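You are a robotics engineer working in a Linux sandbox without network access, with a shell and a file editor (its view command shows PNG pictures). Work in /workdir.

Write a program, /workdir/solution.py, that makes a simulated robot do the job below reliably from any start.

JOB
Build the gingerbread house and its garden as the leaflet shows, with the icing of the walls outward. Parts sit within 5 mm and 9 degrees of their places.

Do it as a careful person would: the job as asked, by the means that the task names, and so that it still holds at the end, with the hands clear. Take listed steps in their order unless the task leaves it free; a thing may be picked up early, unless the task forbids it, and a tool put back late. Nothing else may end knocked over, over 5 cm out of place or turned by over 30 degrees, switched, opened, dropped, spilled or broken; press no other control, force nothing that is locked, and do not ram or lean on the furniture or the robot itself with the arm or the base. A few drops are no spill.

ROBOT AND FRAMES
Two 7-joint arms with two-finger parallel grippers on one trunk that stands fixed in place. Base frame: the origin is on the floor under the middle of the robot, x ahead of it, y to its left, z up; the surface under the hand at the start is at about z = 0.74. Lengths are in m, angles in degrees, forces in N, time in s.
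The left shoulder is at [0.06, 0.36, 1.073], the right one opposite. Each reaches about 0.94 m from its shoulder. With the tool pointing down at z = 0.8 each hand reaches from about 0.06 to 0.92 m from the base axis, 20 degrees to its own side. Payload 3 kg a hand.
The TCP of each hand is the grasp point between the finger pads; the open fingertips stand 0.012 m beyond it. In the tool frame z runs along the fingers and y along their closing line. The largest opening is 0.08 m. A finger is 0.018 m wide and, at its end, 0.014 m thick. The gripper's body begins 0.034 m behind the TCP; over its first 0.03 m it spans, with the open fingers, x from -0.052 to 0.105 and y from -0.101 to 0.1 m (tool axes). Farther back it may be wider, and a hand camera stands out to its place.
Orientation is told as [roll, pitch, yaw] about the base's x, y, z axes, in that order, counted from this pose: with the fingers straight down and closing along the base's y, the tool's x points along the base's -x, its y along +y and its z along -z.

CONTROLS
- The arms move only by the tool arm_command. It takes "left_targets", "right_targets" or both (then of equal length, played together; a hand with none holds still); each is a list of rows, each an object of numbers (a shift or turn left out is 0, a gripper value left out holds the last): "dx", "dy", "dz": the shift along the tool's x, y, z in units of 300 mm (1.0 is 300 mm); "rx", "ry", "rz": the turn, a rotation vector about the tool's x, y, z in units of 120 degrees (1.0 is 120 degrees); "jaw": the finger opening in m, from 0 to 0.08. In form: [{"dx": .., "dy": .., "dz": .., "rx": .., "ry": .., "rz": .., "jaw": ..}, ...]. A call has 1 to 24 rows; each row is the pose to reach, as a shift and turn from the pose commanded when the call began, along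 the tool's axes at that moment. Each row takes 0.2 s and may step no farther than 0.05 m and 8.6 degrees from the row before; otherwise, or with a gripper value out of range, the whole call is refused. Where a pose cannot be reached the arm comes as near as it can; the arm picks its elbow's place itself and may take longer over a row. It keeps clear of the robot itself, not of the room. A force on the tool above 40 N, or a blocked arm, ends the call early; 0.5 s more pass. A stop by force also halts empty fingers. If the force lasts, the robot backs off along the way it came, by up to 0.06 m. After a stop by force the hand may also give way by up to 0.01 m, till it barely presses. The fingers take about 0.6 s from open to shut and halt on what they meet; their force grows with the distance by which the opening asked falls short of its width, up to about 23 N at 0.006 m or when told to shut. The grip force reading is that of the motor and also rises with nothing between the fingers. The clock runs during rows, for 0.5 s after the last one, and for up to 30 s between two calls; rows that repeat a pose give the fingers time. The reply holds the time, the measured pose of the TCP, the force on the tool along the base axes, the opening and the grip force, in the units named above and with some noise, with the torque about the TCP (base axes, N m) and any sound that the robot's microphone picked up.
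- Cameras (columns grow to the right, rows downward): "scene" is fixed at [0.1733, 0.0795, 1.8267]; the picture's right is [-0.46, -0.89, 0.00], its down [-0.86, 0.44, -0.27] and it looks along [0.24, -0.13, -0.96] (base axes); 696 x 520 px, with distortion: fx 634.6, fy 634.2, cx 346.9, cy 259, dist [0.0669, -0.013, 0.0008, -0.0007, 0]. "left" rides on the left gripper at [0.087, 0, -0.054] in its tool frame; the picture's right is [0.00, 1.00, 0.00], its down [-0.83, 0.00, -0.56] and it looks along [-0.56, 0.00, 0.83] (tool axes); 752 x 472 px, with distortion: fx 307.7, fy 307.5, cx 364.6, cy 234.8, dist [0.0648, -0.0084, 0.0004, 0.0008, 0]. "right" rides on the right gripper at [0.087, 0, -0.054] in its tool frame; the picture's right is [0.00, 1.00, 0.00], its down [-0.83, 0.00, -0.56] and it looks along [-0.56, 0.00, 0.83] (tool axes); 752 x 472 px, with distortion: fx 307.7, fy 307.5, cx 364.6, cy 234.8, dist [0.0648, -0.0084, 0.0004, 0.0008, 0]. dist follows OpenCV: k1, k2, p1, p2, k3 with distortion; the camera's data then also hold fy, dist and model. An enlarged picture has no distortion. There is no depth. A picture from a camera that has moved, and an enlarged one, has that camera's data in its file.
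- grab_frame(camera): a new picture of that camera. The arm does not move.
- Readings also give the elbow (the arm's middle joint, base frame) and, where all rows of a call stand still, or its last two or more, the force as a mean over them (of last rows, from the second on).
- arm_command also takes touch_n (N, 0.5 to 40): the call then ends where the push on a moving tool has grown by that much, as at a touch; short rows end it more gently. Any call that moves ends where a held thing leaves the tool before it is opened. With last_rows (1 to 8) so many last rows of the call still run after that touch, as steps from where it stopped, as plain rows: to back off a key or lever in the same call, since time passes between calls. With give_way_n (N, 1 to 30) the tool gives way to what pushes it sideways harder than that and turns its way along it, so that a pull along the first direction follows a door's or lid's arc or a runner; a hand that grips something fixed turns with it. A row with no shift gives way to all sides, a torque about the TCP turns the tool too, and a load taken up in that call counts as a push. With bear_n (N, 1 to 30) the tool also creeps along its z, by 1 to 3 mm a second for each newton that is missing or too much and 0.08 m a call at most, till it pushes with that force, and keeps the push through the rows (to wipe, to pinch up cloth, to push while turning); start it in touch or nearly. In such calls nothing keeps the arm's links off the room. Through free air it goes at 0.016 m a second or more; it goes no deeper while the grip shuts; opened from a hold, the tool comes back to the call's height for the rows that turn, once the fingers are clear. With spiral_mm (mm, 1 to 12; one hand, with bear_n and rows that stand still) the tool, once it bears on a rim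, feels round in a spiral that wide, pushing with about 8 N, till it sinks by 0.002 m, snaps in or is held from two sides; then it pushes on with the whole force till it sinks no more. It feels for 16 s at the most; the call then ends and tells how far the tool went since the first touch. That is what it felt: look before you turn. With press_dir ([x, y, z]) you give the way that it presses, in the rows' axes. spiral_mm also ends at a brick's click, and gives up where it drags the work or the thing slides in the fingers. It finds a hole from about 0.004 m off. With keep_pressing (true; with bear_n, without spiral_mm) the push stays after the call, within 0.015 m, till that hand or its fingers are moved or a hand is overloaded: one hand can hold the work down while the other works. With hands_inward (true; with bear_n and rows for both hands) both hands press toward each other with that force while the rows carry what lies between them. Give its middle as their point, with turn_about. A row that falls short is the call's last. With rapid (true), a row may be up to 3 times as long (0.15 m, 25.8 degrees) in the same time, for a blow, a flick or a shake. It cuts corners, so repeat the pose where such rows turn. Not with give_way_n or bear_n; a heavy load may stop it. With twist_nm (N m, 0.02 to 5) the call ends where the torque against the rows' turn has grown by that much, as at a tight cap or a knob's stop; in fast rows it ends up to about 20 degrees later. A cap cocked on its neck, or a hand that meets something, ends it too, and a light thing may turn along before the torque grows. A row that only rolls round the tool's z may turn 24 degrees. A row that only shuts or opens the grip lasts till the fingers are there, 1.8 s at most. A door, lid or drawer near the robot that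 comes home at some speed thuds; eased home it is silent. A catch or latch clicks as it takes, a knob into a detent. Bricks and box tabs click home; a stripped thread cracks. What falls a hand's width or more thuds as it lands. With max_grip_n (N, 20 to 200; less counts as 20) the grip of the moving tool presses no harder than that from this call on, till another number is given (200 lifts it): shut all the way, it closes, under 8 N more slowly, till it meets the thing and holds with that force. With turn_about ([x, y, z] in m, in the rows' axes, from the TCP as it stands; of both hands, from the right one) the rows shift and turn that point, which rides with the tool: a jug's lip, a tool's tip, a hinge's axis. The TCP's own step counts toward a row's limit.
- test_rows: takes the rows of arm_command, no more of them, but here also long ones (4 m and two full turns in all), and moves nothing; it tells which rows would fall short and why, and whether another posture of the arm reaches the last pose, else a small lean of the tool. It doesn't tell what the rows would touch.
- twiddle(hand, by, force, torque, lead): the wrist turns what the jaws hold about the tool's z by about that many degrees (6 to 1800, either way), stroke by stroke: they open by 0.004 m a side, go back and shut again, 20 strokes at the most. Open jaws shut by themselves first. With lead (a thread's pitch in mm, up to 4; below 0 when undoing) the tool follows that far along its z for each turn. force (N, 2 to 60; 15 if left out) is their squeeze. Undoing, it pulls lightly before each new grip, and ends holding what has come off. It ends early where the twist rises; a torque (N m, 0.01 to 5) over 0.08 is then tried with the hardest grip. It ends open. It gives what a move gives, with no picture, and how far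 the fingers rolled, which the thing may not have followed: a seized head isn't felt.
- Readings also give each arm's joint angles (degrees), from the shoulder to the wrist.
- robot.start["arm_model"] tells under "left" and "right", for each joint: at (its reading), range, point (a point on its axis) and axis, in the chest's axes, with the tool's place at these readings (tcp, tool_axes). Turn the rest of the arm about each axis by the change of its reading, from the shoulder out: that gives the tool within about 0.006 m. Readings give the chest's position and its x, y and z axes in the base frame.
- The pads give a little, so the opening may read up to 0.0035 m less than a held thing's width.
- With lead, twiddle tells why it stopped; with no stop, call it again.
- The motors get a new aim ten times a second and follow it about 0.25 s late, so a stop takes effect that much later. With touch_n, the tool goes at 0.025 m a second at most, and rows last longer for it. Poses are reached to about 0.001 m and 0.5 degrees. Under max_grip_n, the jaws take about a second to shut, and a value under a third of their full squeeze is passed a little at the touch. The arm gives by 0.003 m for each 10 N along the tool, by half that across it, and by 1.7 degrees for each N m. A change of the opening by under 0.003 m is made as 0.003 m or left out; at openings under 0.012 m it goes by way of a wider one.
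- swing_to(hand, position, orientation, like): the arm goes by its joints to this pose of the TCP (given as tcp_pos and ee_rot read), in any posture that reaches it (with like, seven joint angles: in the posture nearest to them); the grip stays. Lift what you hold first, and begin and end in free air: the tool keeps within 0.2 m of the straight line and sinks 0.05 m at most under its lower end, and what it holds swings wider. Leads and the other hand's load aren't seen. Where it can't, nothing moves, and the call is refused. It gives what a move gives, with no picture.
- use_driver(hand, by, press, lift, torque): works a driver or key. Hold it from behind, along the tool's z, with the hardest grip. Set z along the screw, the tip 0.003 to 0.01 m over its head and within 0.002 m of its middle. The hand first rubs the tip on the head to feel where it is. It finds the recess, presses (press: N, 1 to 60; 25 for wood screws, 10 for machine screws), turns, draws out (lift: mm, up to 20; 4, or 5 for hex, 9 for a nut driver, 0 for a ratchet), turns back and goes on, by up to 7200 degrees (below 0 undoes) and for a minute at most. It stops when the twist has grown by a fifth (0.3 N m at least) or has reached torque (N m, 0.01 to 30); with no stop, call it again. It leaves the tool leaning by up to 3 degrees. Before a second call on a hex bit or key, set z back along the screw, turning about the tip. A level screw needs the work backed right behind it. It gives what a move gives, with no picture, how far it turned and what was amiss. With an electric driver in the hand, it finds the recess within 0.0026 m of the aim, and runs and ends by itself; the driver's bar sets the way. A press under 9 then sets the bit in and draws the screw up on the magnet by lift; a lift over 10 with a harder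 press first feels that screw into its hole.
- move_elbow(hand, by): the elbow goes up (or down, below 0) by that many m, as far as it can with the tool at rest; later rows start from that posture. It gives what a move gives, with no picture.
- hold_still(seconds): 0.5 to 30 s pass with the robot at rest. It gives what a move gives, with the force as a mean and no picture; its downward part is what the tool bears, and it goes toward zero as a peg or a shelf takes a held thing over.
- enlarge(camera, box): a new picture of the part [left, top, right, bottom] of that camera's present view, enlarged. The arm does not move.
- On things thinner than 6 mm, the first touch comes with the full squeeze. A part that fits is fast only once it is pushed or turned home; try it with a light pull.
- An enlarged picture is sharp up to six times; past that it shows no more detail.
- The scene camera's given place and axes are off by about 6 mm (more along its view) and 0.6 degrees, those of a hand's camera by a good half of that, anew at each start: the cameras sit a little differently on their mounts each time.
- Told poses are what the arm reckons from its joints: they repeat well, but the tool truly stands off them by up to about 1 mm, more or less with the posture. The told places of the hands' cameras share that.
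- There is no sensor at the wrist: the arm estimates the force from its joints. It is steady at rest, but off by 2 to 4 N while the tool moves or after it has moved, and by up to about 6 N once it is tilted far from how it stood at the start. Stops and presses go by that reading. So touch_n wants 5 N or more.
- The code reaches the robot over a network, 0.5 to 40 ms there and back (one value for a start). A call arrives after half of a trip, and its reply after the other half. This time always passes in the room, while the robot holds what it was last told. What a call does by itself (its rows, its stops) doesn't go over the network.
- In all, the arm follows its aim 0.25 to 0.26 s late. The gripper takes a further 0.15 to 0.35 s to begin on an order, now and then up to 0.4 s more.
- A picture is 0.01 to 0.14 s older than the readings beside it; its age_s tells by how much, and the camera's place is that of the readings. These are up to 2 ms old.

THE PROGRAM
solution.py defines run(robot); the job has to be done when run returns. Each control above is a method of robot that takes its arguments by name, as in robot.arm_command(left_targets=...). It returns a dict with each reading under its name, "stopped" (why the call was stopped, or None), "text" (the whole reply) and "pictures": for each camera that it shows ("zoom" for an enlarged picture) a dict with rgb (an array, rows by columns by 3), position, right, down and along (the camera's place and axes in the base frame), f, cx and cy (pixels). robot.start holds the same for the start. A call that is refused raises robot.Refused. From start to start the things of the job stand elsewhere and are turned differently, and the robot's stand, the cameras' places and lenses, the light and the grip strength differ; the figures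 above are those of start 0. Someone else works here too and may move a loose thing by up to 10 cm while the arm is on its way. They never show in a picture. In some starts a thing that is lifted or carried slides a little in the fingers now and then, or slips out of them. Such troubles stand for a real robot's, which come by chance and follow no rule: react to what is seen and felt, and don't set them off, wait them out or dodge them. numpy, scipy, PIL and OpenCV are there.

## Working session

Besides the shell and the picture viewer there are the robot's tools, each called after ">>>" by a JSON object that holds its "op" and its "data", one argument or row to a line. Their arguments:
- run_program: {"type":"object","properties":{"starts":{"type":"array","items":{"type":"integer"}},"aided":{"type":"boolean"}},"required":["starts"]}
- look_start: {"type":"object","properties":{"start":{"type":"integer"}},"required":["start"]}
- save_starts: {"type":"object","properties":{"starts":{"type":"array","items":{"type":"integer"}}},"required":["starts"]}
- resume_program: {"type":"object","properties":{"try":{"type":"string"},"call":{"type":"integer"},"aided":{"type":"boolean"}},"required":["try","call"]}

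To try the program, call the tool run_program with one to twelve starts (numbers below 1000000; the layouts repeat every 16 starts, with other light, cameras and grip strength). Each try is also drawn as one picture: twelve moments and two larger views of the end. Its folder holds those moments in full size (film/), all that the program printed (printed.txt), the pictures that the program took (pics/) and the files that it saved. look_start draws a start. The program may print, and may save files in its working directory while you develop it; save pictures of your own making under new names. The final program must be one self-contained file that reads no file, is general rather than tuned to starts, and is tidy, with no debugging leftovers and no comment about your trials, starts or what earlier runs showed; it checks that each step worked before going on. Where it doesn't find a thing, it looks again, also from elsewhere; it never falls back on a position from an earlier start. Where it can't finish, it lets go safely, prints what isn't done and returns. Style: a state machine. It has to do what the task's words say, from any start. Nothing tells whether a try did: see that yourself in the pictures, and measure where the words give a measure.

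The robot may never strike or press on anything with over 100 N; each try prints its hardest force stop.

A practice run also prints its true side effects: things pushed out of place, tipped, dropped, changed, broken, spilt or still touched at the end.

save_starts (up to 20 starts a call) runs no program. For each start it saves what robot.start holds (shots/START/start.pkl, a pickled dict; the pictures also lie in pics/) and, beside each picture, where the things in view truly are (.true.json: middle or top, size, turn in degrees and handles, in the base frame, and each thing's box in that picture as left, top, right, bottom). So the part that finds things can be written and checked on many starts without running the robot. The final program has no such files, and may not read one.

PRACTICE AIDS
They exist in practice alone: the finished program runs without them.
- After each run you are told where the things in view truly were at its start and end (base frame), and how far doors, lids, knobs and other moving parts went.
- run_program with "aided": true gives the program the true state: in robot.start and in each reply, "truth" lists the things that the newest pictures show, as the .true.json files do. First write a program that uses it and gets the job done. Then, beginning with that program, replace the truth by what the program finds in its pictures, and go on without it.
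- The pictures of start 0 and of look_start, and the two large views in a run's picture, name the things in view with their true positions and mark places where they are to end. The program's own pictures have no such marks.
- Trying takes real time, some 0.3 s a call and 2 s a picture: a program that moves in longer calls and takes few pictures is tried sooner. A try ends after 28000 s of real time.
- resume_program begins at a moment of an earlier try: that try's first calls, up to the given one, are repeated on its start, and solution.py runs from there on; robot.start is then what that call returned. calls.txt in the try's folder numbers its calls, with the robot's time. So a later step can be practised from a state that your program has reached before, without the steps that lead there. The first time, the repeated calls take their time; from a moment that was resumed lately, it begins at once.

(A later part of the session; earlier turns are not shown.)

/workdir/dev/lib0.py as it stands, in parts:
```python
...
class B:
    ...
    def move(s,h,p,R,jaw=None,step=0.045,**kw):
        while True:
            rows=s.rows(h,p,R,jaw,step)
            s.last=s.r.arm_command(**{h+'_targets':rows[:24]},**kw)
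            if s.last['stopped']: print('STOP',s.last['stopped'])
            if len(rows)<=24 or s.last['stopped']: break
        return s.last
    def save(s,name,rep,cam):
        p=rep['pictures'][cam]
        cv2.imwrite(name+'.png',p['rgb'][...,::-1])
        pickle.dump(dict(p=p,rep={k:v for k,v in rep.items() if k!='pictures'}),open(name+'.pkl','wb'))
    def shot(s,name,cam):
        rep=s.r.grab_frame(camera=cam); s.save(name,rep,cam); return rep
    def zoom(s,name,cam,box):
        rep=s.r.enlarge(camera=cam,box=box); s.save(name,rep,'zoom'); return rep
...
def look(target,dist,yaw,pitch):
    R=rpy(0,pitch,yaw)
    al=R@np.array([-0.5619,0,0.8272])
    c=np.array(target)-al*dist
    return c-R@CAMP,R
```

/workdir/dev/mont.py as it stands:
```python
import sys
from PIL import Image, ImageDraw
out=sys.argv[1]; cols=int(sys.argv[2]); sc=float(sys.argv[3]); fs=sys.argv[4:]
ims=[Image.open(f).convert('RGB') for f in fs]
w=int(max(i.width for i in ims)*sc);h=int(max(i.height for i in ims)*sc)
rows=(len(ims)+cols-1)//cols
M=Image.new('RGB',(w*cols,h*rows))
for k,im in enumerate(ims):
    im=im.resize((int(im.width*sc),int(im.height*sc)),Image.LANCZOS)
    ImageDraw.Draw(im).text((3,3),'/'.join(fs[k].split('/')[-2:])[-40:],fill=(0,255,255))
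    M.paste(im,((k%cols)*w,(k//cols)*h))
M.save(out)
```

View /workdir/pics/a.png

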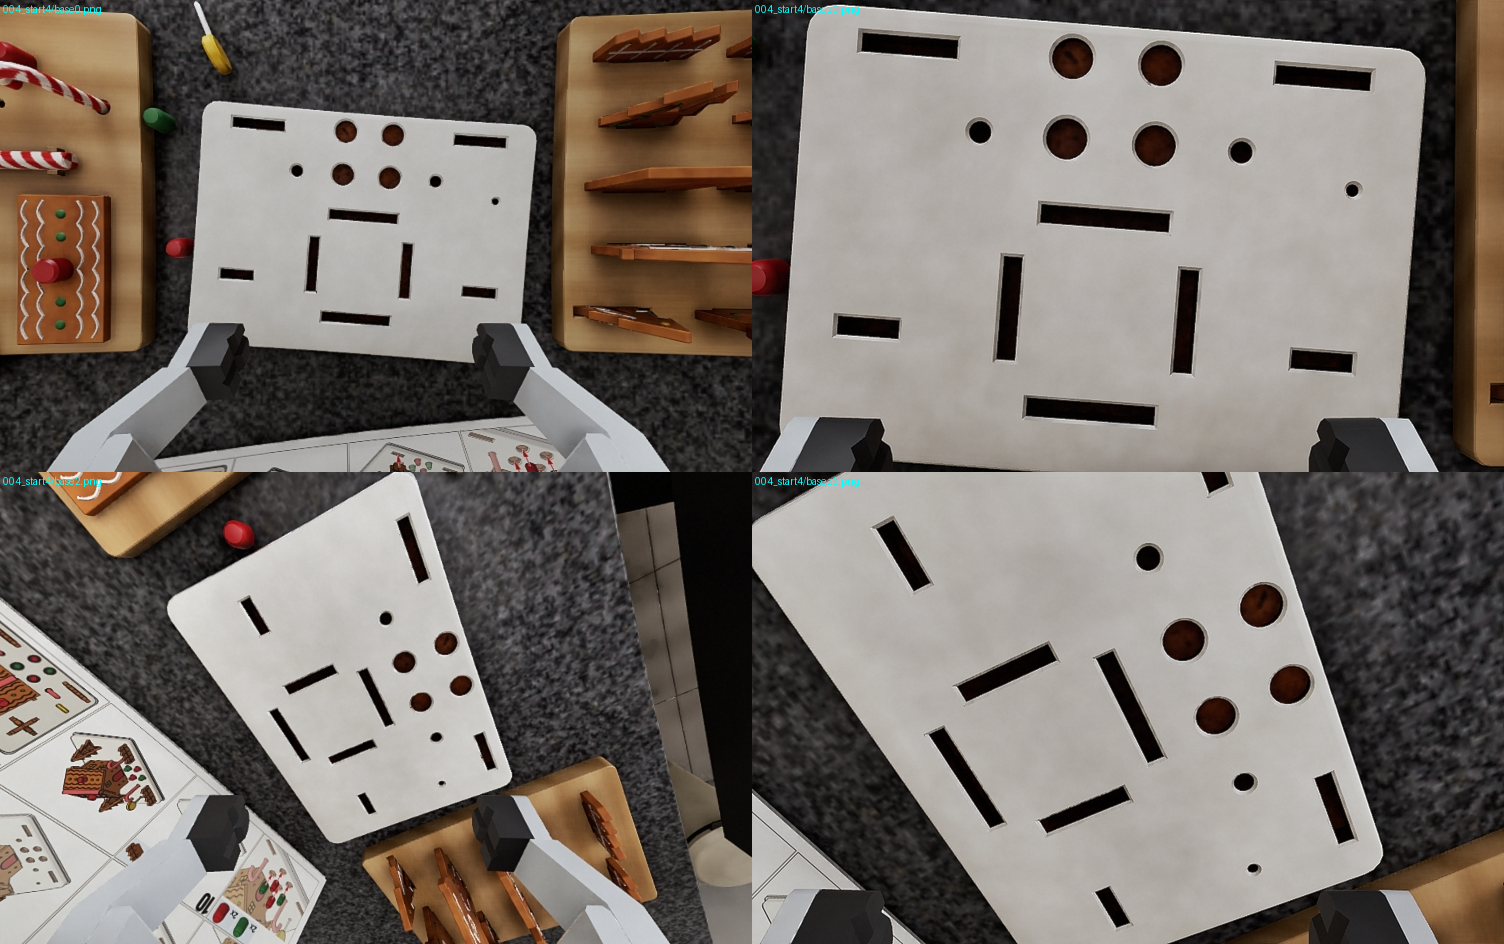

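View /workdir/pics/b.png

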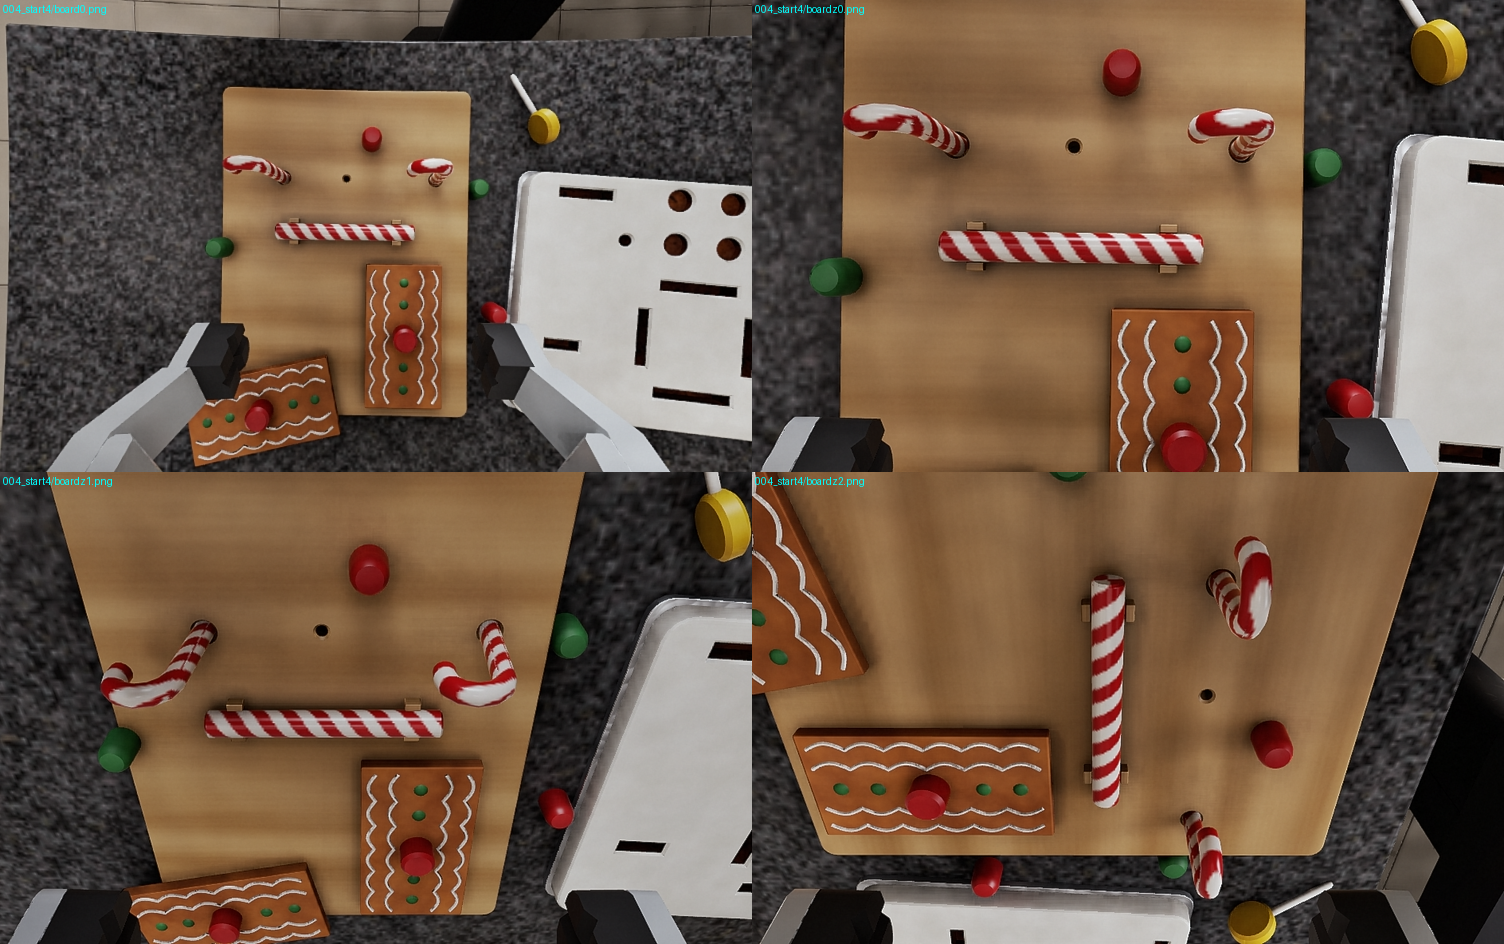

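View /workdir/pics/c.png

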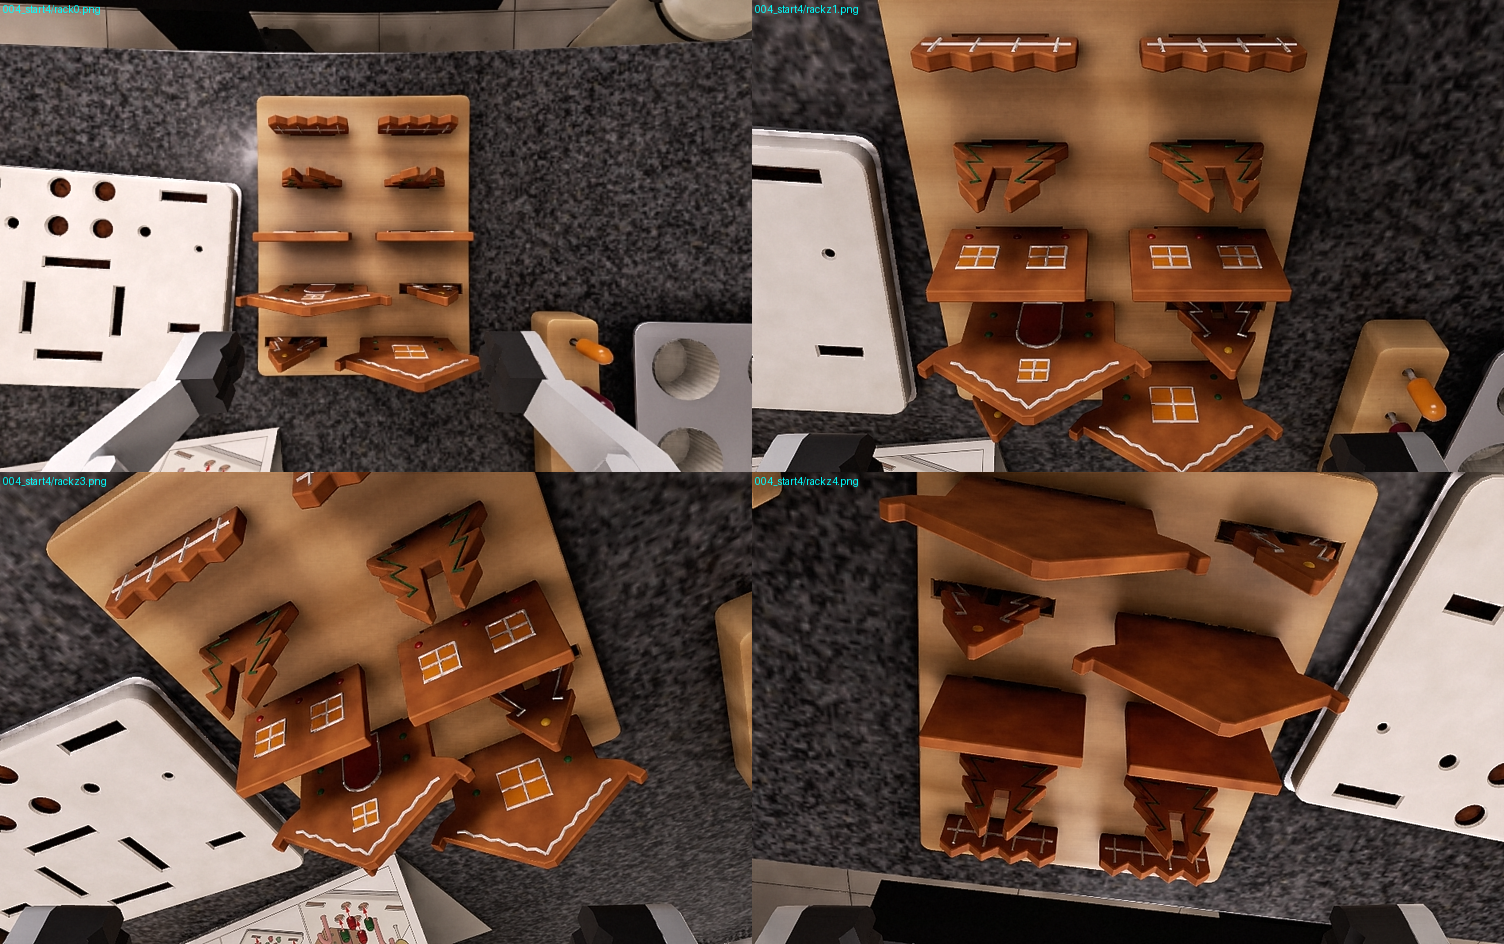

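```bash
cd /workdir; cat > dev/u.py <<'E'
import numpy as np, cv2, pickle
from scipy.spatial.transform import Rotation as Rot
R0=np.diag([-1.,1,-1])
def rpy(r,p,y): return Rot.from_euler('xyz',[r,p,y],degrees=True).as_matrix()@R0
def load(f):
    d=pickle.load(open(f,'rb')); return d['p'],d['rep']
class Cam:
    def __init__(s,p,corr=np.zeros(6)):
        R=np.array([p['right'],p['down'],p['along']],float).T
        U,_,V=np.linalg.svd(R); R=U@V
        s.c=np.array(p['position'])+R@corr[:3]; s.R=R@Rot.from_rotvec(corr[3:6]).as_matrix()
        s.K=np.array([[p['f'],0,p['cx']],[0,p.get('fy',p['f']),p['cy']],[0,0,1]]); s.d=np.array(p.get('dist',np.zeros(5)),float)
        s.rgb=p['rgb']
    def proj(s,P):
        P=np.asarray(P,float); q=(P.reshape(-1,3)-s.c)@s.R
        x=q[:,0]/q[:,2];y=q[:,1]/q[:,2];r=x*x+y*y;k1,k2,p1,p2,k3=s.d
        g=1+k1*r+k2*r*r
        return np.c_[(x*g+2*p1*x*y+p2*(r+2*x*x))*s.K[0,0]+s.K[0,2],(y*g+p1*(r+2*y*y)+2*p2*x*y)*s.K[1,1]+s.K[1,2]].reshape(P.shape[:-1]+(2,))
    def ray(s,uv):
        n=cv2.undistortPoints(np.asarray(uv,float).reshape(-1,1,2),s.K,s.d).reshape(-1,2)
        return np.c_[n,np.ones(len(n))]@s.R.T
    def plane(s,uv,z):
        d=s.ray(uv); return s.c+d*((z-s.c[2])/d[:,2])[:,None]
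    def rect(s,o,ax,ay,xr,yr,res,grid=0.01):
        xs=np.arange(xr[0],xr[1],res);ys=np.arange(yr[1],yr[0],-res)
        X,Y=np.meshgrid(xs,ys)
        uv=s.proj(np.array(o)+X[...,None]*np.array(ax)+Y[...,None]*np.array(ay)).astype(np.float32)
        im=cv2.remap(s.rgb,uv[...,0],uv[...,1],cv2.INTER_CUBIC)[...,::-1].copy()
        if grid:
            ov=im.copy()
            for g in np.arange(np.ceil(xr[0]/grid)*grid,xr[1],grid):
                i=int(round((g-xr[0])/res)); cv2.line(ov,(i,0),(i,len(ys)),(255,255,0),1); cv2.putText(im,'%d'%round(g*1000),(i+2,12),0,0.4,(0,255,255))
            for g in np.arange(np.ceil(yr[0]/grid)*grid,yr[1],grid):
                i=int(round((yr[1]-g)/res)); cv2.line(ov,(0,i),(len(xs),i),(255,255,0),1); cv2.putText(im,'%d'%round(g*1000),(2,i-2),0,0.4,(0,255,255))
            im=cv2.addWeighted(im,0.7,ov,0.3,0)
        return im
E
cat > dev/ba0.py <<'E'
from u import *
from scipy.optimize import least_squares
D='../runs/004_start4/'
a=np.radians(-94); Rb=np.array([[np.cos(a),-np.sin(a)],[np.sin(a),np.cos(a)]]); o=np.array([0.487,0.037])
obs=[];ref=None;P=[]
for nm in ['basez%d'%k for k in range(6)]+['base%d'%k for k in range(6)]:
    p,rep=load(D+nm+'.pkl'); c=Cam(p); P.append(p)
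    if nm=='basez0': print({k:v for k,v in p.items() if k!='rgb'})
    g=p['rgb'][...,2].astype(np.float32)
    bg=cv2.morphologyEx(g,cv2.MORPH_CLOSE,np.ones((61,61)))
    n,lab,st,ce=cv2.connectedComponentsWithStats((g<0.4*bg).astype(np.uint8))
    L=[]
    for i in range(1,n):
        if st[i,4]<12 or st[i,4]>4000: continue
        x,y,w,h=st[i,:4]
        if x<2 or y<2 or x+w>750 or y+h>470: continue
        ys,xs=np.nonzero(lab==i); W=c.plane(np.c_[xs,ys],0.7585); wt=np.linalg.norm(W-c.c,axis=1)**3*0+((W-c.c)@c.R[:,2])**3
        q=(W[:,:2]-o)@Rb; m=np.average(q,0,wt)
        if abs(m[0])<0.14 and abs(m[1])<0.1:
            L.append((m,np.ptp(q,axis=0),c.proj(np.average(W,0,wt))))
    if ref is None:
        ref=[l for l in L if l[1].min()>0.004]
        for l in ref: print((l[0]*1000).round(1),(l[1]*1000).round(1))
    for l in L:
        d=[np.linalg.norm(l[0]-r[0]) for r in ref]; j=np.argmin(d)
        if d[j]<0.012 and np.abs(l[1]-ref[j][1]).max()<0.004: obs.append((len(P)-1,j,l[2]))
print(len(obs))
def res(x):
    cs=[Cam(p,x[:6]) for p in P]; pts=x[7:].reshape(-1,2)
    return np.concatenate([(cs[i].plane(uv,x[6])[0,:2]-(o+Rb@pts[j]))*1000 for i,j,uv in obs])
x0=np.r_[np.zeros(6),0.7585,np.array([r[0] for r in ref]).ravel()]
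s=least_squares(res,x0,loss='soft_l1',f_scale=0.3,x_scale=0.001)
print(s.x[:3]*1000,np.degrees(s.x[3:6]),s.x[6],np.sqrt(np.mean(s.fun**2)));print((s.x[7:].reshape(-1,2)*1000).round(1))
r=s.fun.reshape(-1,2)
for i in range(12): 
    m=[k for k,ob in enumerate(obs) if ob[0]==i]; print(i,len(m),r[m].mean(0).round(2),r[m].std(0).round(2))
np.save('corr4r.npy',s.x[:6])
E
cd dev; python3 ba0.py
```

```text
{'position': array([0.4861, 0.0368, 1.029 ]), 'right': array([ 3.6e-03,  1.0e+00, -5.0e-04]), 'down': array([ 1.    , -0.0036,  0.0067]), 'along': array([ 6.7e-03, -5.0e-04, -1.0e+00]), 'f': 583.8, 'cx': 356.2, 'cy': 252.9, 'age_s': 0.034}
[ 98.5 -88.8] [44.4  9.3]
[ 22.8 -87.9] [18.7 18.7]
[-18.2 -87.4] [18.7 18.7]
[-93.3 -86.6] [44.   9.1]
[ 23.2 -50.7] [18.7 18.7]
[ 63.4 -51.1] [9.9 9.9]
[-17.9 -50.2] [19.  18.7]
[-57.8 -49.8] [9.9 9.8]
[-110.3  -35.5] [5.2 5.6]
[  3.1 -15.2] [59.7  9.1]
[44.5 29.4] [ 9.1 47.8]
[-37.5  30.1] [ 9.1 47.9]
[109.3  42.5] [28.6  8.7]
[-101.6   44.3] [28.5  8.7]
[ 3.9 74.7] [59.9  9.5]
172
[ 1.8436768  -0.25673176 -5.33444667] [-0.2234589   0.20928893  0.42684062] 0.7585544454285237 0.27689181627300924
[[  97.1  -90.6]
 [  20.3  -89.2]
 [ -21.5  -88.5]
 [ -98.3  -87.1]
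 [  21.   -51.3]
 [  61.9  -52.1]
 [ -20.8  -50.6]
 [ -61.7  -49.9]
 [-115.3  -35. ]
 [   0.8  -15.1]
 [  43.4   30.2]
 [ -40.3   31.5]
 [ 109.5   42.9]
 [-105.9   46.7]
 [   2.3   76.6]]
0 15 [0.17 0.58] [0.05 0.1 ]
1 15 [ 0.07 -0.01] [0.13 0.15]
2 14 [0.34 0.27] [0.07 0.06]
3 13 [-0.06 -0.01] [0.05 0.09]
4 14 [ 0.11 -0.07] [0.11 0.04]
5 11 [-0.23  0.09] [0.07 0.06]
6 15 [-0.13  0.32] [0.09 0.1 ]
7 15 [-0.25 -0.39] [0.17 0.13]
8 15 [ 0.3  -0.01] [0.12 0.11]
9 15 [ 0.26 -0.22] [0.13 0.14]
10 15 [-0.48 -0.12] [0.14 0.12]
11 15 [-0.21 -0.21] [0.08 0.13]
```

```bash
cd /workdir
cat dev/lib0.py > solution.py; cat >> solution.py <<'E'
def run(robot):
    b=B(robot)
    def settle(): b.last=robot.hold_still(seconds=0.5)
    r=b.move('right',[0.45,-0.45,1.08],rpy(0,0,0))
    k=0
    for yaw,pitch,d,t in [(0,34,0.24,(0,0)),(0,0,0.25,(0,0)),(0,0,0.25,(0,0.14)),(-60,10,0.22,(0.03,0)),(-130,0,0.25,(0,0)),(-90,34,0.24,(0,-0.1)),(50,0,0.22,(0,0))]:
        p,R=look([0.487+t[0],0.037+t[1],0.76],d,yaw,pitch)
        r=b.move('left',p,R); settle()
        b.shot(f'Lbase{k}','left'); k+=1
        if k==1:
            b.zoom('slot0','left',[310,180,435,259]); b.zoom('slot1','left',[250,110,375,189]);  b.zoom('slot2','left',[420,140,545,219])
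    r=b.move('left',[0.45,0.40,1.0],rpy(0,0,0))
    k=0
    for yaw,pitch,d,t in [(0,34,0.24,(0,0)),(0,0,0.25,(0,0)),(0,0,0.25,(0,-0.14)),(60,10,0.22,(0.03,0)),(130,0,0.25,(0,0)),(90,34,0.24,(0,0.1)),(-50,0,0.22,(0,0))]:
        p,R=look([0.487+t[0],0.037+t[1],0.76],d,yaw,pitch)
        r=b.move('right',p,R); settle()
        b.shot(f'Rbase{k}','right'); k+=1
    b.move('right',[0.5,-0.2,1.0],rpy(0,0,0))
    p,R=look([0.5,0.2,0.96],0.30,90,-45)
    b.move('right',p,R)
    parts=[('gb',0.555,0.367,0.835),('gf',0.5,0.283,0.835),('sw',0.445,0.272,0.808),('ut',0.555,0.255,0.807),('lt',0.39,0.272,0.80),('fe',0.335,0.272,0.78)]
    for nm,x,y,z in parts:
        R=rpy(0,0,-90)
        b.move('left',[x,y,0.95],R,0.024)
        b.move('left',[x,y,z],R,0.024,step=0.02); settle()
        b.shot(nm+'_pre','left')
        r=b.move('left',[x,y,z],R,0.0)
        print(nm,r['left_grip_width'],r['left_gripper_force'],r['left_wrist_force'],r['left_tcp_pos'])
        b.shot(nm+'_grip','left')
        r=b.move('left',[x,y,0.96],R,step=0.02)
        r=b.move('left',[0.5,0.2,1.0],rpy(0,0,0)); settle()
        b.shot(nm+'_own','left')
        b.zoom(nm+'_show','right',[250,150,490,301])
        if nm=='gb': b.shot('hand0','right')
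        b.move('left',[x,y,0.96],R)
        b.move('left',[x,y,z+0.03],R)
        r=b.move('left',[x,y,z],R,step=0.005,touch_n=8)
        print(r['stopped'],r['left_wrist_force'],r['left_tcp_pos'])
        b.move('left',r['left_tcp_pos'],R,0.024)
        b.move('left',[x,y,0.95],R)
    b.move('left',[0.5,0.2,1.0],rpy(0,0,-90),0.03); settle()
    p,R=look([0.5,0.2,1.05],0.36,90,-56)
    b.move('right',p,R); settle()
    b.zoom('hand1','right',[200,120,540,333])
    b.move('left',[0.5,0.2,1.0],rpy(0,0,0),0.03); settle()
    b.zoom('hand2','right',[200,120,540,333])
    b.move('left',[0.5,0.2,1.0],rpy(0,0,90),0.03); settle()
    b.zoom('hand3','right',[200,120,540,333])
E
```

```text
(no output)
```

>>> {"op": "run_program", "data": {
  "starts": [4]
}}

```text
start 4: the program ran to its end; ended at 197 s after 157 calls; force stops 0; side effects: none; picture: runs/005_start4/film.png
truly, at the start (base frame, m): iced house base middle [0.487, 0.037, 0.75], turned -94.0 degrees; back gable middle [0.555, 0.367, 0.798], turned -90.0 degrees; front gable middle [0.5, 0.283, 0.798], turned -90.0 degrees; side wall middle [0.445, 0.378, 0.781], turned -90.0 degrees; side wall middle [0.445, 0.272, 0.781], turned -90.0 degrees; lower tree half middle [0.39, 0.378, 0.783], turned -90.0 degrees; gingerbread fence middle [0.335, 0.378, 0.767], turned -90.0 degrees; lower tree half middle [0.39, 0.272, 0.783], turned -90.0 degrees; gingerbread fence middle [0.335, 0.272, 0.767], turned -90.0 degrees; upper tree half middle [0.555, 0.255, 0.782], turned -90.0 degrees; roof panel middle [0.517, -0.213, 0.769], turned -90.0 degrees; candy cane middle [0.379, -0.199, 0.782], turned -90.0 degrees; upper tree half middle [0.5, 0.395, 0.782], turned -90.0 degrees; roof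 panel middle [0.581, -0.334, 0.769], turned 12.0 degrees; candy cane middle [0.379, -0.335, 0.782], turned -90.0 degrees; sugar stick middle [0.427, -0.265, 0.765], turned -90.0 degrees
truly, at the end (base frame, m): iced house base middle [0.487, 0.037, 0.75], turned -94.0 degrees; back gable middle [0.555, 0.367, 0.798], turned -90.0 degrees; front gable middle [0.501, 0.284, 0.798], turned -90.0 degrees; side wall middle [0.445, 0.378, 0.781], turned -90.0 degrees; side wall middle [0.446, 0.272, 0.781], turned -90.0 degrees; lower tree half middle [0.39, 0.378, 0.783], turned -90.0 degrees; gingerbread fence middle [0.335, 0.378, 0.767], turned -90.0 degrees; lower tree half middle [0.391, 0.273, 0.782], turned -90.0 degrees; gingerbread fence middle [0.335, 0.272, 0.767], turned -90.0 degrees; upper tree half middle [0.554, 0.255, 0.782], turned -90.0 degrees; roof panel middle [0.517, -0.213, 0.769], turned -90.0 degrees; candy cane middle [0.379, -0.199, 0.782], turned -90.0 degrees; upper tree half middle [0.5, 0.395, 0.782], turned -90.0 degrees; roof panel middle [0.581, -0.334, 0.769], turned 12.0 degrees; candy cane middle [0.379, -0.335, 0.782], turned -90.0 degrees; sugar stick middle [0.427, -0.265, 0.765], turned -90.0 degrees
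gb 0.0073 20.7 [0.5, 0.1, 1.8] [0.5551, 0.3666, 0.8354]
None [0.2, -0.9, 4.5] [0.5551, 0.3666, 0.8352]
gf 0.0066 20.9 [0.7, 1.4, 1.9] [0.4997, 0.2831, 0.8348]
None [-0.8, 1.2, 1.5] [0.4992, 0.2824, 0.8352]
sw 0.0068 21.1 [-1.6, 0.8, 20.7] [0.4455, 0.2715, 0.8108]
STOP stopped in row 7 (left hand): the force on the tool changed by as much as was asked; the commanded pose now lies on the row's line, as far along as the tool got
stopped in row 7 (left hand): the force on the tool changed by as much as was asked; the commanded pose now lies on the row's line, as far along as the tool got [-3.4, -0.3, 3.2] [0.4451, 0.2716, 0.815]
ut 0.0068 20.9 [0.2, -0.6, 5.0] [0.5556, 0.2551, 0.8078]
STOP stopped in row 6 (left hand): the force on the tool changed by as much as was asked; the commanded pose now lies on the row's line, as far along as the tool got
stopped in row 6 (left hand): the force on the tool changed by as much as was asked; the commanded pose now lies on the row's line, as far along as the tool got [-1.1, 2.8, -0.7] [0.5555, 0.2545, 0.8203]
lt 0.0068 21.0 [0.8, 0.4, 1.7] [0.3906, 0.2717, 0.8004]
STOP stopped in row 6 (left hand): the force on the tool changed by as much as was asked; the commanded pose now lies on the row's line, as far along as the tool got
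stopped in row 6 (left hand): the force on the tool changed by as much as was asked; the commanded pose now lies on the row's line, as far along as the tool got [-0.2, 0.8, 1.6] [0.3906, 0.2717, 0.8005]
fe 0.0066 20.8 [-0.4, -3.0, 19.5] [0.335, 0.2712, 0.7821]
STOP stopped in row 7 (left hand): the force on the tool changed by as much as was asked; the commanded pose now lies on the row's line, as far along as the tool got
stopped in row 7 (left hand): the force on the tool changed by as much as was asked; the commanded pose now lies on the row's line, as far along as the tool got [-3.2, -0.7, 1.3] [0.3354, 0.2712, 0.7853]
```

```bash
cd /workdir; R=runs/005_start4; python3 dev/mont.py pics/a.png 2 1 $R/hand0.png $R/hand1.png $R/hand2.png $R/hand3.png;python3 dev/mont.py pics/b.png 3 0.66 $R/gb_own.png $R/sw_own.png $R/ut_own.png $R/lt_own.png $R/fe_own.png $R/gb_pre.png $R/slot0.png $R/slot1.png $R/slot2.png
```

```text
(no output)
```

View /workdir/pics/a.png

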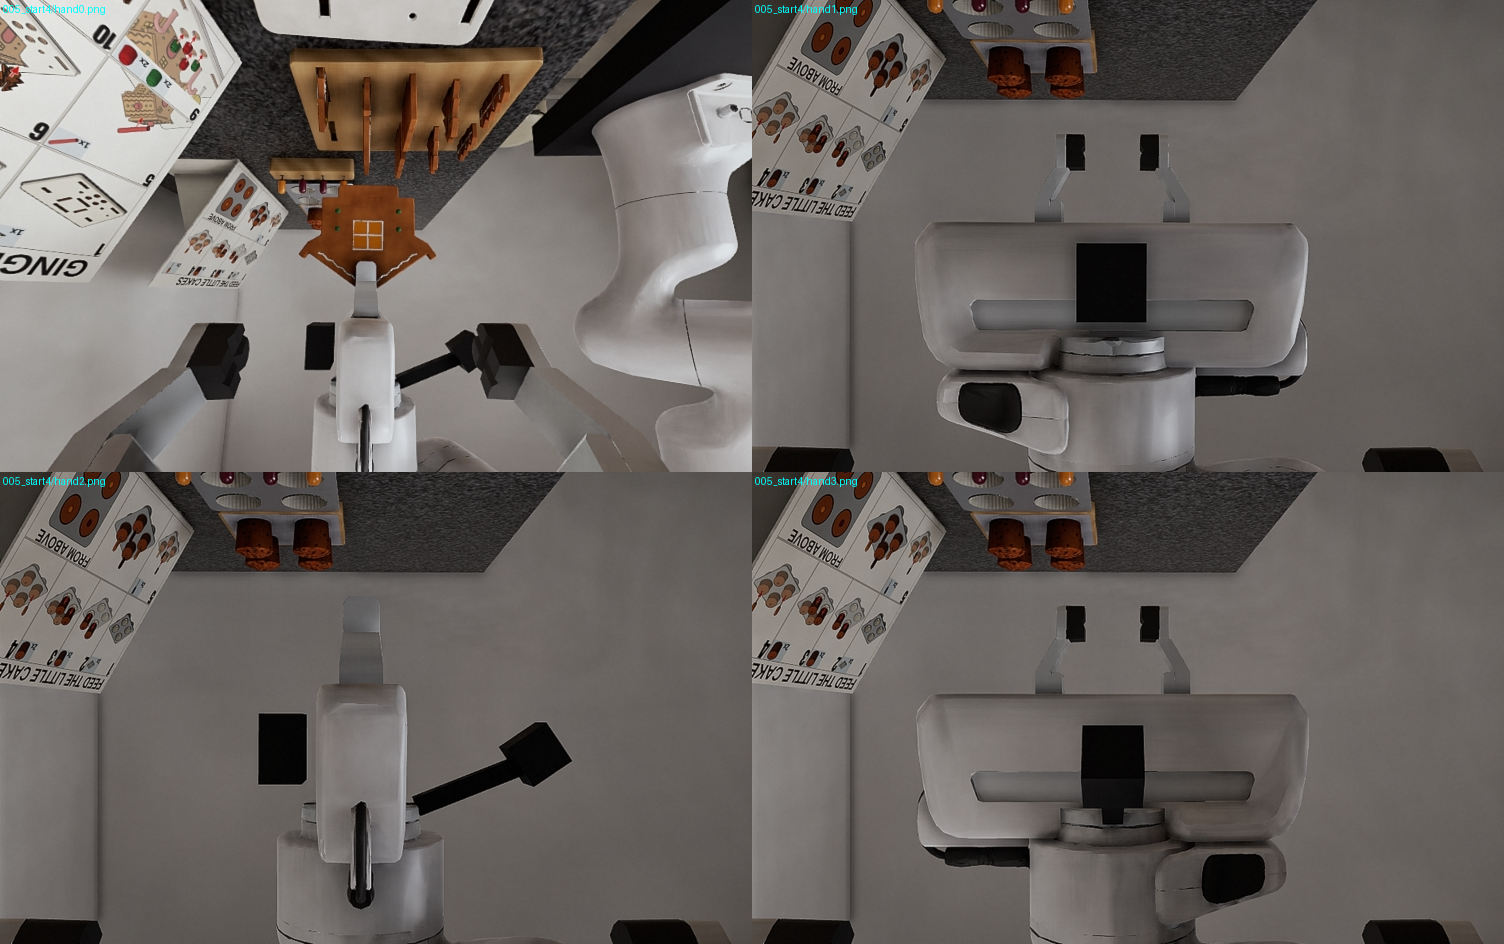

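View /workdir/pics/b.png

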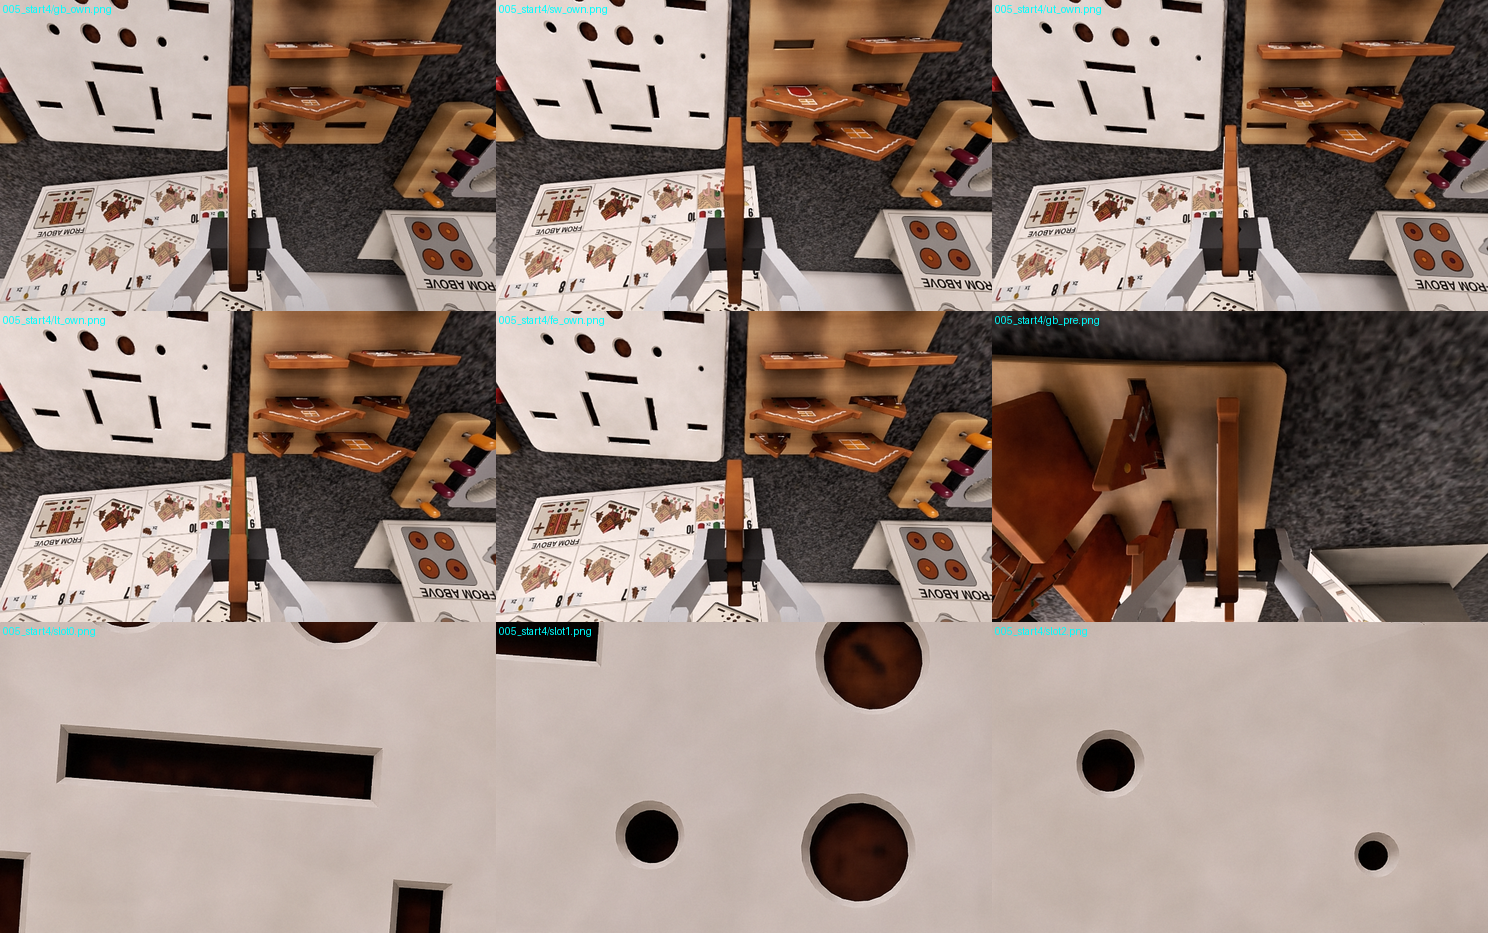

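```bash
cd /workdir/dev; cat > ba1.py <<'E'
from u import *
from scipy.optimize import least_squares
D='../runs/005_start4/'
def R2(a): return np.array([[np.cos(a),-np.sin(a)],[np.sin(a),np.cos(a)]])
H=[(0,-16,60,9),(0,76,60,9),(42,30,9,48),(-42,30,9,48),(108,44,29,9),(-108,44,29,9),(98,-89,45,9),(-98,-89,45,9),(21,-51,19,0),(-21,-51,19,0),(21,-89,19,0),(-21,-89,19,0),(62,-51,10,0),(-62,-51,10,0),(-116,-38,5.5,0)]
H=np.array(H)/1000
def edges(c,o,a,z):
    out=[]
    g=c.rgb[...,2].astype(np.float32)
    for j,(x,y,w,h) in enumerate(H):
        if h: 
            P=[];N=[]
            for t in np.linspace(-.4,.4,7):
                for s in(-1,1): P+=[(t*w,s*h/2)];N+=[(0,s)]
            for t in np.linspace(-.3,.3,4):
                for s in(-1,1): P+=[(s*w/2,t*h)];N+=[(s,0)]
            P=np.array(P);N=np.array(N,float)
        else:
            t=np.arange(16)*np.pi/8;N=np.c_[np.cos(t),np.sin(t)];P=N*w/2
        for p,n in zip(P,N):
            ts=np.linspace(-.003,.003,61)
            W=np.c_[o+(np.array([x,y])+p+ts[:,None]*n)@R2(a).T,np.full(61,z)]
            nw=R2(a)@n; v=c.c-W[30]
            if (v[:2]@nw)/v[2]>0.7: continue
            uv=c.proj(W).astype(np.float32)
            if uv.min()<2 or uv[:,0].max()>750 or uv[:,1].max()>470: continue
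            v=cv2.remap(g,uv[None,:,0],uv[None,:,1],cv2.INTER_LINEAR)[0]
            if v[:8].mean()>0.4*v[-8:].mean(): continue
            k=np.argmax(np.diff(v)); hi=v[min(60,k+12)]; lo=v[max(0,k-12)]
            seg=np.clip((v[max(0,k-12):k+13]-lo)/(hi-lo+1e-6),0,1); kk=max(0,k-12)+(1-seg).sum()-0.5
            out.append((j,p,n,c.proj(W[0]+(W[-1]-W[0])*kk/60)))
    return out
P=[load(D+f'{s}base{k}.pkl')[0] for s in 'LR' for k in range(7)]
x=np.r_[np.zeros(6),np.load('corr4r.npy'),0.487,0.037,np.radians(-94.6),0.7585,np.zeros(15*2+15*2)]
x[:6]=[0,0,0,0,0,0]
def res(x,E,free):
    r=[]
    for i,e in enumerate(E):
        if not e: continue
        c=Cam(P[i],x[:6] if i<7 else x[6:12])
        j=np.array([q[0] for q in e]);p=np.array([q[1] for q in e]);n=np.array([q[2] for q in e]);uv=np.array([q[3] for q in e])
        q=(c.plane(uv,x[15])[:,:2]-x[12:14])@R2(x[14])
        d=x[16:46].reshape(-1,2)[j]; sz=x[46:].reshape(-1,2)[j]
        ex=np.where(H[j,3]>0,(np.abs(n)*sz).sum(1),sz[:,0])
        r.append((((q-H[j,:2]-d-p)*n).sum(1)-ex/2)*1000)
    return np.r_[np.concatenate(r),x[16:]*1000*(0.2 if free else 50)]
from itertools import product
for side in (0,1):
    best=None
    for dx,dy,dz in product((-.003,0,.003),(-.003,0,.003),(-.005,0,.005)):
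        cc=np.array([dx,dy,dz,0,0,0]) if side==0 else x[6:12]
        n=sum(len(edges(Cam(P[i+7*side],cc),x[12:14],x[14],x[15])) for i in (0,4))
        if best is None or n>best[0]: best=(n,cc)
        if side: break
    x[6*side:6*side+6]=best[1]
for it in range(4):
    E=[edges(Cam(P[i],x[:6] if i<7 else x[6:12]),x[12:14],x[14],x[15]) for i in range(14)]
    s=least_squares(res,x,args=(E,it>1),loss='soft_l1',f_scale=0.3,x_scale=0.001,max_nfev=15); x=s.x
    print(it,[len(e) for e in E],np.sqrt(np.mean(s.fun**2)).round(3))
    print((x[:3]*1000).round(2),np.degrees(x[3:6]).round(2),(x[6:9]*1000).round(2),np.degrees(x[9:12]).round(2),x[12:14].round(4),np.degrees(x[14]).round(2),x[15].round(5))
print(np.c_[(H[:,:2]+x[16:46].reshape(-1,2))*1000,(H[:,2:]+x[46:].reshape(-1,2))*1000].round(1))
np.save('cal4.npy',x[:16])
E
python3 ba1.py
```

```text
0 [251, 240, 205, 200, 241, 146, 230, 286, 259, 183, 257, 223, 251, 254] 0.687
[ 0.9  -0.89 -0.44] [ 0.02  0.16 -0.27] [ 0.39  0.47 -5.5 ] [-0.17  0.58 -0.24] [0.4877 0.0367] -94.22 0.75875
1 [284, 251, 216, 255, 235, 226, 246, 288, 264, 225, 261, 244, 257, 256] 0.75
[ 0.58 -1.05 -0.33] [-0.    0.18 -0.28] [ 0.25  0.47 -5.63] [-0.18  0.61 -0.32] [0.4877 0.0367] -94.17 0.75879
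2 [285, 251, 216, 255, 232, 226, 245, 288, 265, 225, 261, 244, 257, 256] 0.587
[ 0.59 -1.51 -0.94] [-0.1   0.18 -0.28] [ 0.43  0.19 -6.36] [-0.24  0.55 -0.32] [0.4877 0.0366] -94.15 0.75884
3 [284, 251, 216, 254, 233, 226, 246, 288, 264, 226, 262, 244, 257, 256] 0.589
[ 0.61 -1.53 -0.94] [-0.1   0.18 -0.28] [ 0.45  0.26 -6.36] [-0.23  0.55 -0.32] [0.4877 0.0366] -94.13 0.75884
[[ 1.000e-01 -1.550e+01  6.120e+01  8.600e+00]
 [ 1.000e-01  7.630e+01  6.090e+01  8.800e+00]
 [ 4.200e+01  3.040e+01  8.500e+00  4.900e+01]
 [-4.190e+01  3.040e+01  8.800e+00  4.910e+01]
 [ 1.079e+02  4.440e+01  2.900e+01  8.700e+00]
 [-1.079e+02  4.440e+01  2.880e+01  8.700e+00]
 [ 9.770e+01 -8.940e+01  4.470e+01  8.700e+00]
 [-9.800e+01 -8.930e+01  4.480e+01  8.700e+00]
 [ 2.090e+01 -5.140e+01  1.920e+01  0.000e+00]
 [-2.100e+01 -5.140e+01  1.920e+01  0.000e+00]
 [ 2.090e+01 -8.930e+01  1.920e+01 -0.000e+00]
 [-2.100e+01 -8.930e+01  1.920e+01  0.000e+00]
 [ 6.190e+01 -5.140e+01  1.020e+01 -0.000e+00]
 [-6.200e+01 -5.140e+01  1.020e+01  0.000e+00]
 [-1.158e+02 -3.740e+01  5.600e+00  0.000e+00]]
```

```bash
cd /workdir/dev; cat > m1.py <<'E'
from u import *
D='../runs/005_start4/'; x=np.load('cal4.npy')
out=[]
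for nm,xr,yr in [('gb',(-.072,.072),(-.1,.025)),('sw',(-.05,.05),(-.075,.015)),('ut',(-.04,.04),(-.075,.02)),('lt',(-.04,.04),(-.065,.03)),('fe',(-.05,.05),(-.045,.015))]:
    p,rep=load(D+nm+'_show.pkl'); c=Cam(p,x[6:12])
    t=np.array(rep['left_tcp_pos']); R=rpy(*rep['left_ee_rot'])
    im=c.rect(t-0.004*R[:,1],-R[:,0],-R[:,2],xr,yr,0.000125 if nm!='gb' else 0.00015)
    cv2.imwrite(f'../pics/r_{nm}.png',im)
    res=0.0001
    im=c.rect(t-0.004*R[:,1],-R[:,0],-R[:,2],xr,yr,res,0).astype(float)
    m=((im[...,2]>1.55*im[...,1])&(im[...,2]>40)).astype(np.uint8)
    m=cv2.morphologyEx(m,cv2.MORPH_CLOSE,np.ones((7,7)))
    cs,_=cv2.findContours(m,cv2.RETR_EXTERNAL,cv2.CHAIN_APPROX_NONE); k=max(cs,key=cv2.contourArea)
    a=cv2.approxPolyDP(k,6,True)[:,0]
    print(nm,[(round(float(xr[0]+u*res)*1000,1),round(float(yr[1]-v*res)*1000,1)) for u,v in a])
E
python3 m1.py; cd ..; python3 dev/mont.py pics/a.png 3 0.62 pics/r_gb.png pics/r_sw.png pics/r_ut.png pics/r_lt.png pics/r_fe.png
```

```text
Traceback (most recent call last):
  File "/workdir/dev/m1.py", line 6, in <module>
    t=np.array(rep['left_tcp_pos']); R=rpy(*rep['left_ee_rot'])
               ~~~^^^^^^^^^^^^^^^^
KeyError: 'left_tcp_pos'
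Traceback (most recent call last):
  File "/workdir/dev/mont.py", line 4, in <module>
    ims=[Image.open(f).convert('RGB') for f in fs]
         ~~~~~~~~~~^^^
FileNotFoundError: [Errno 2] No such file or directory: 'pics/r_gb.png'
```

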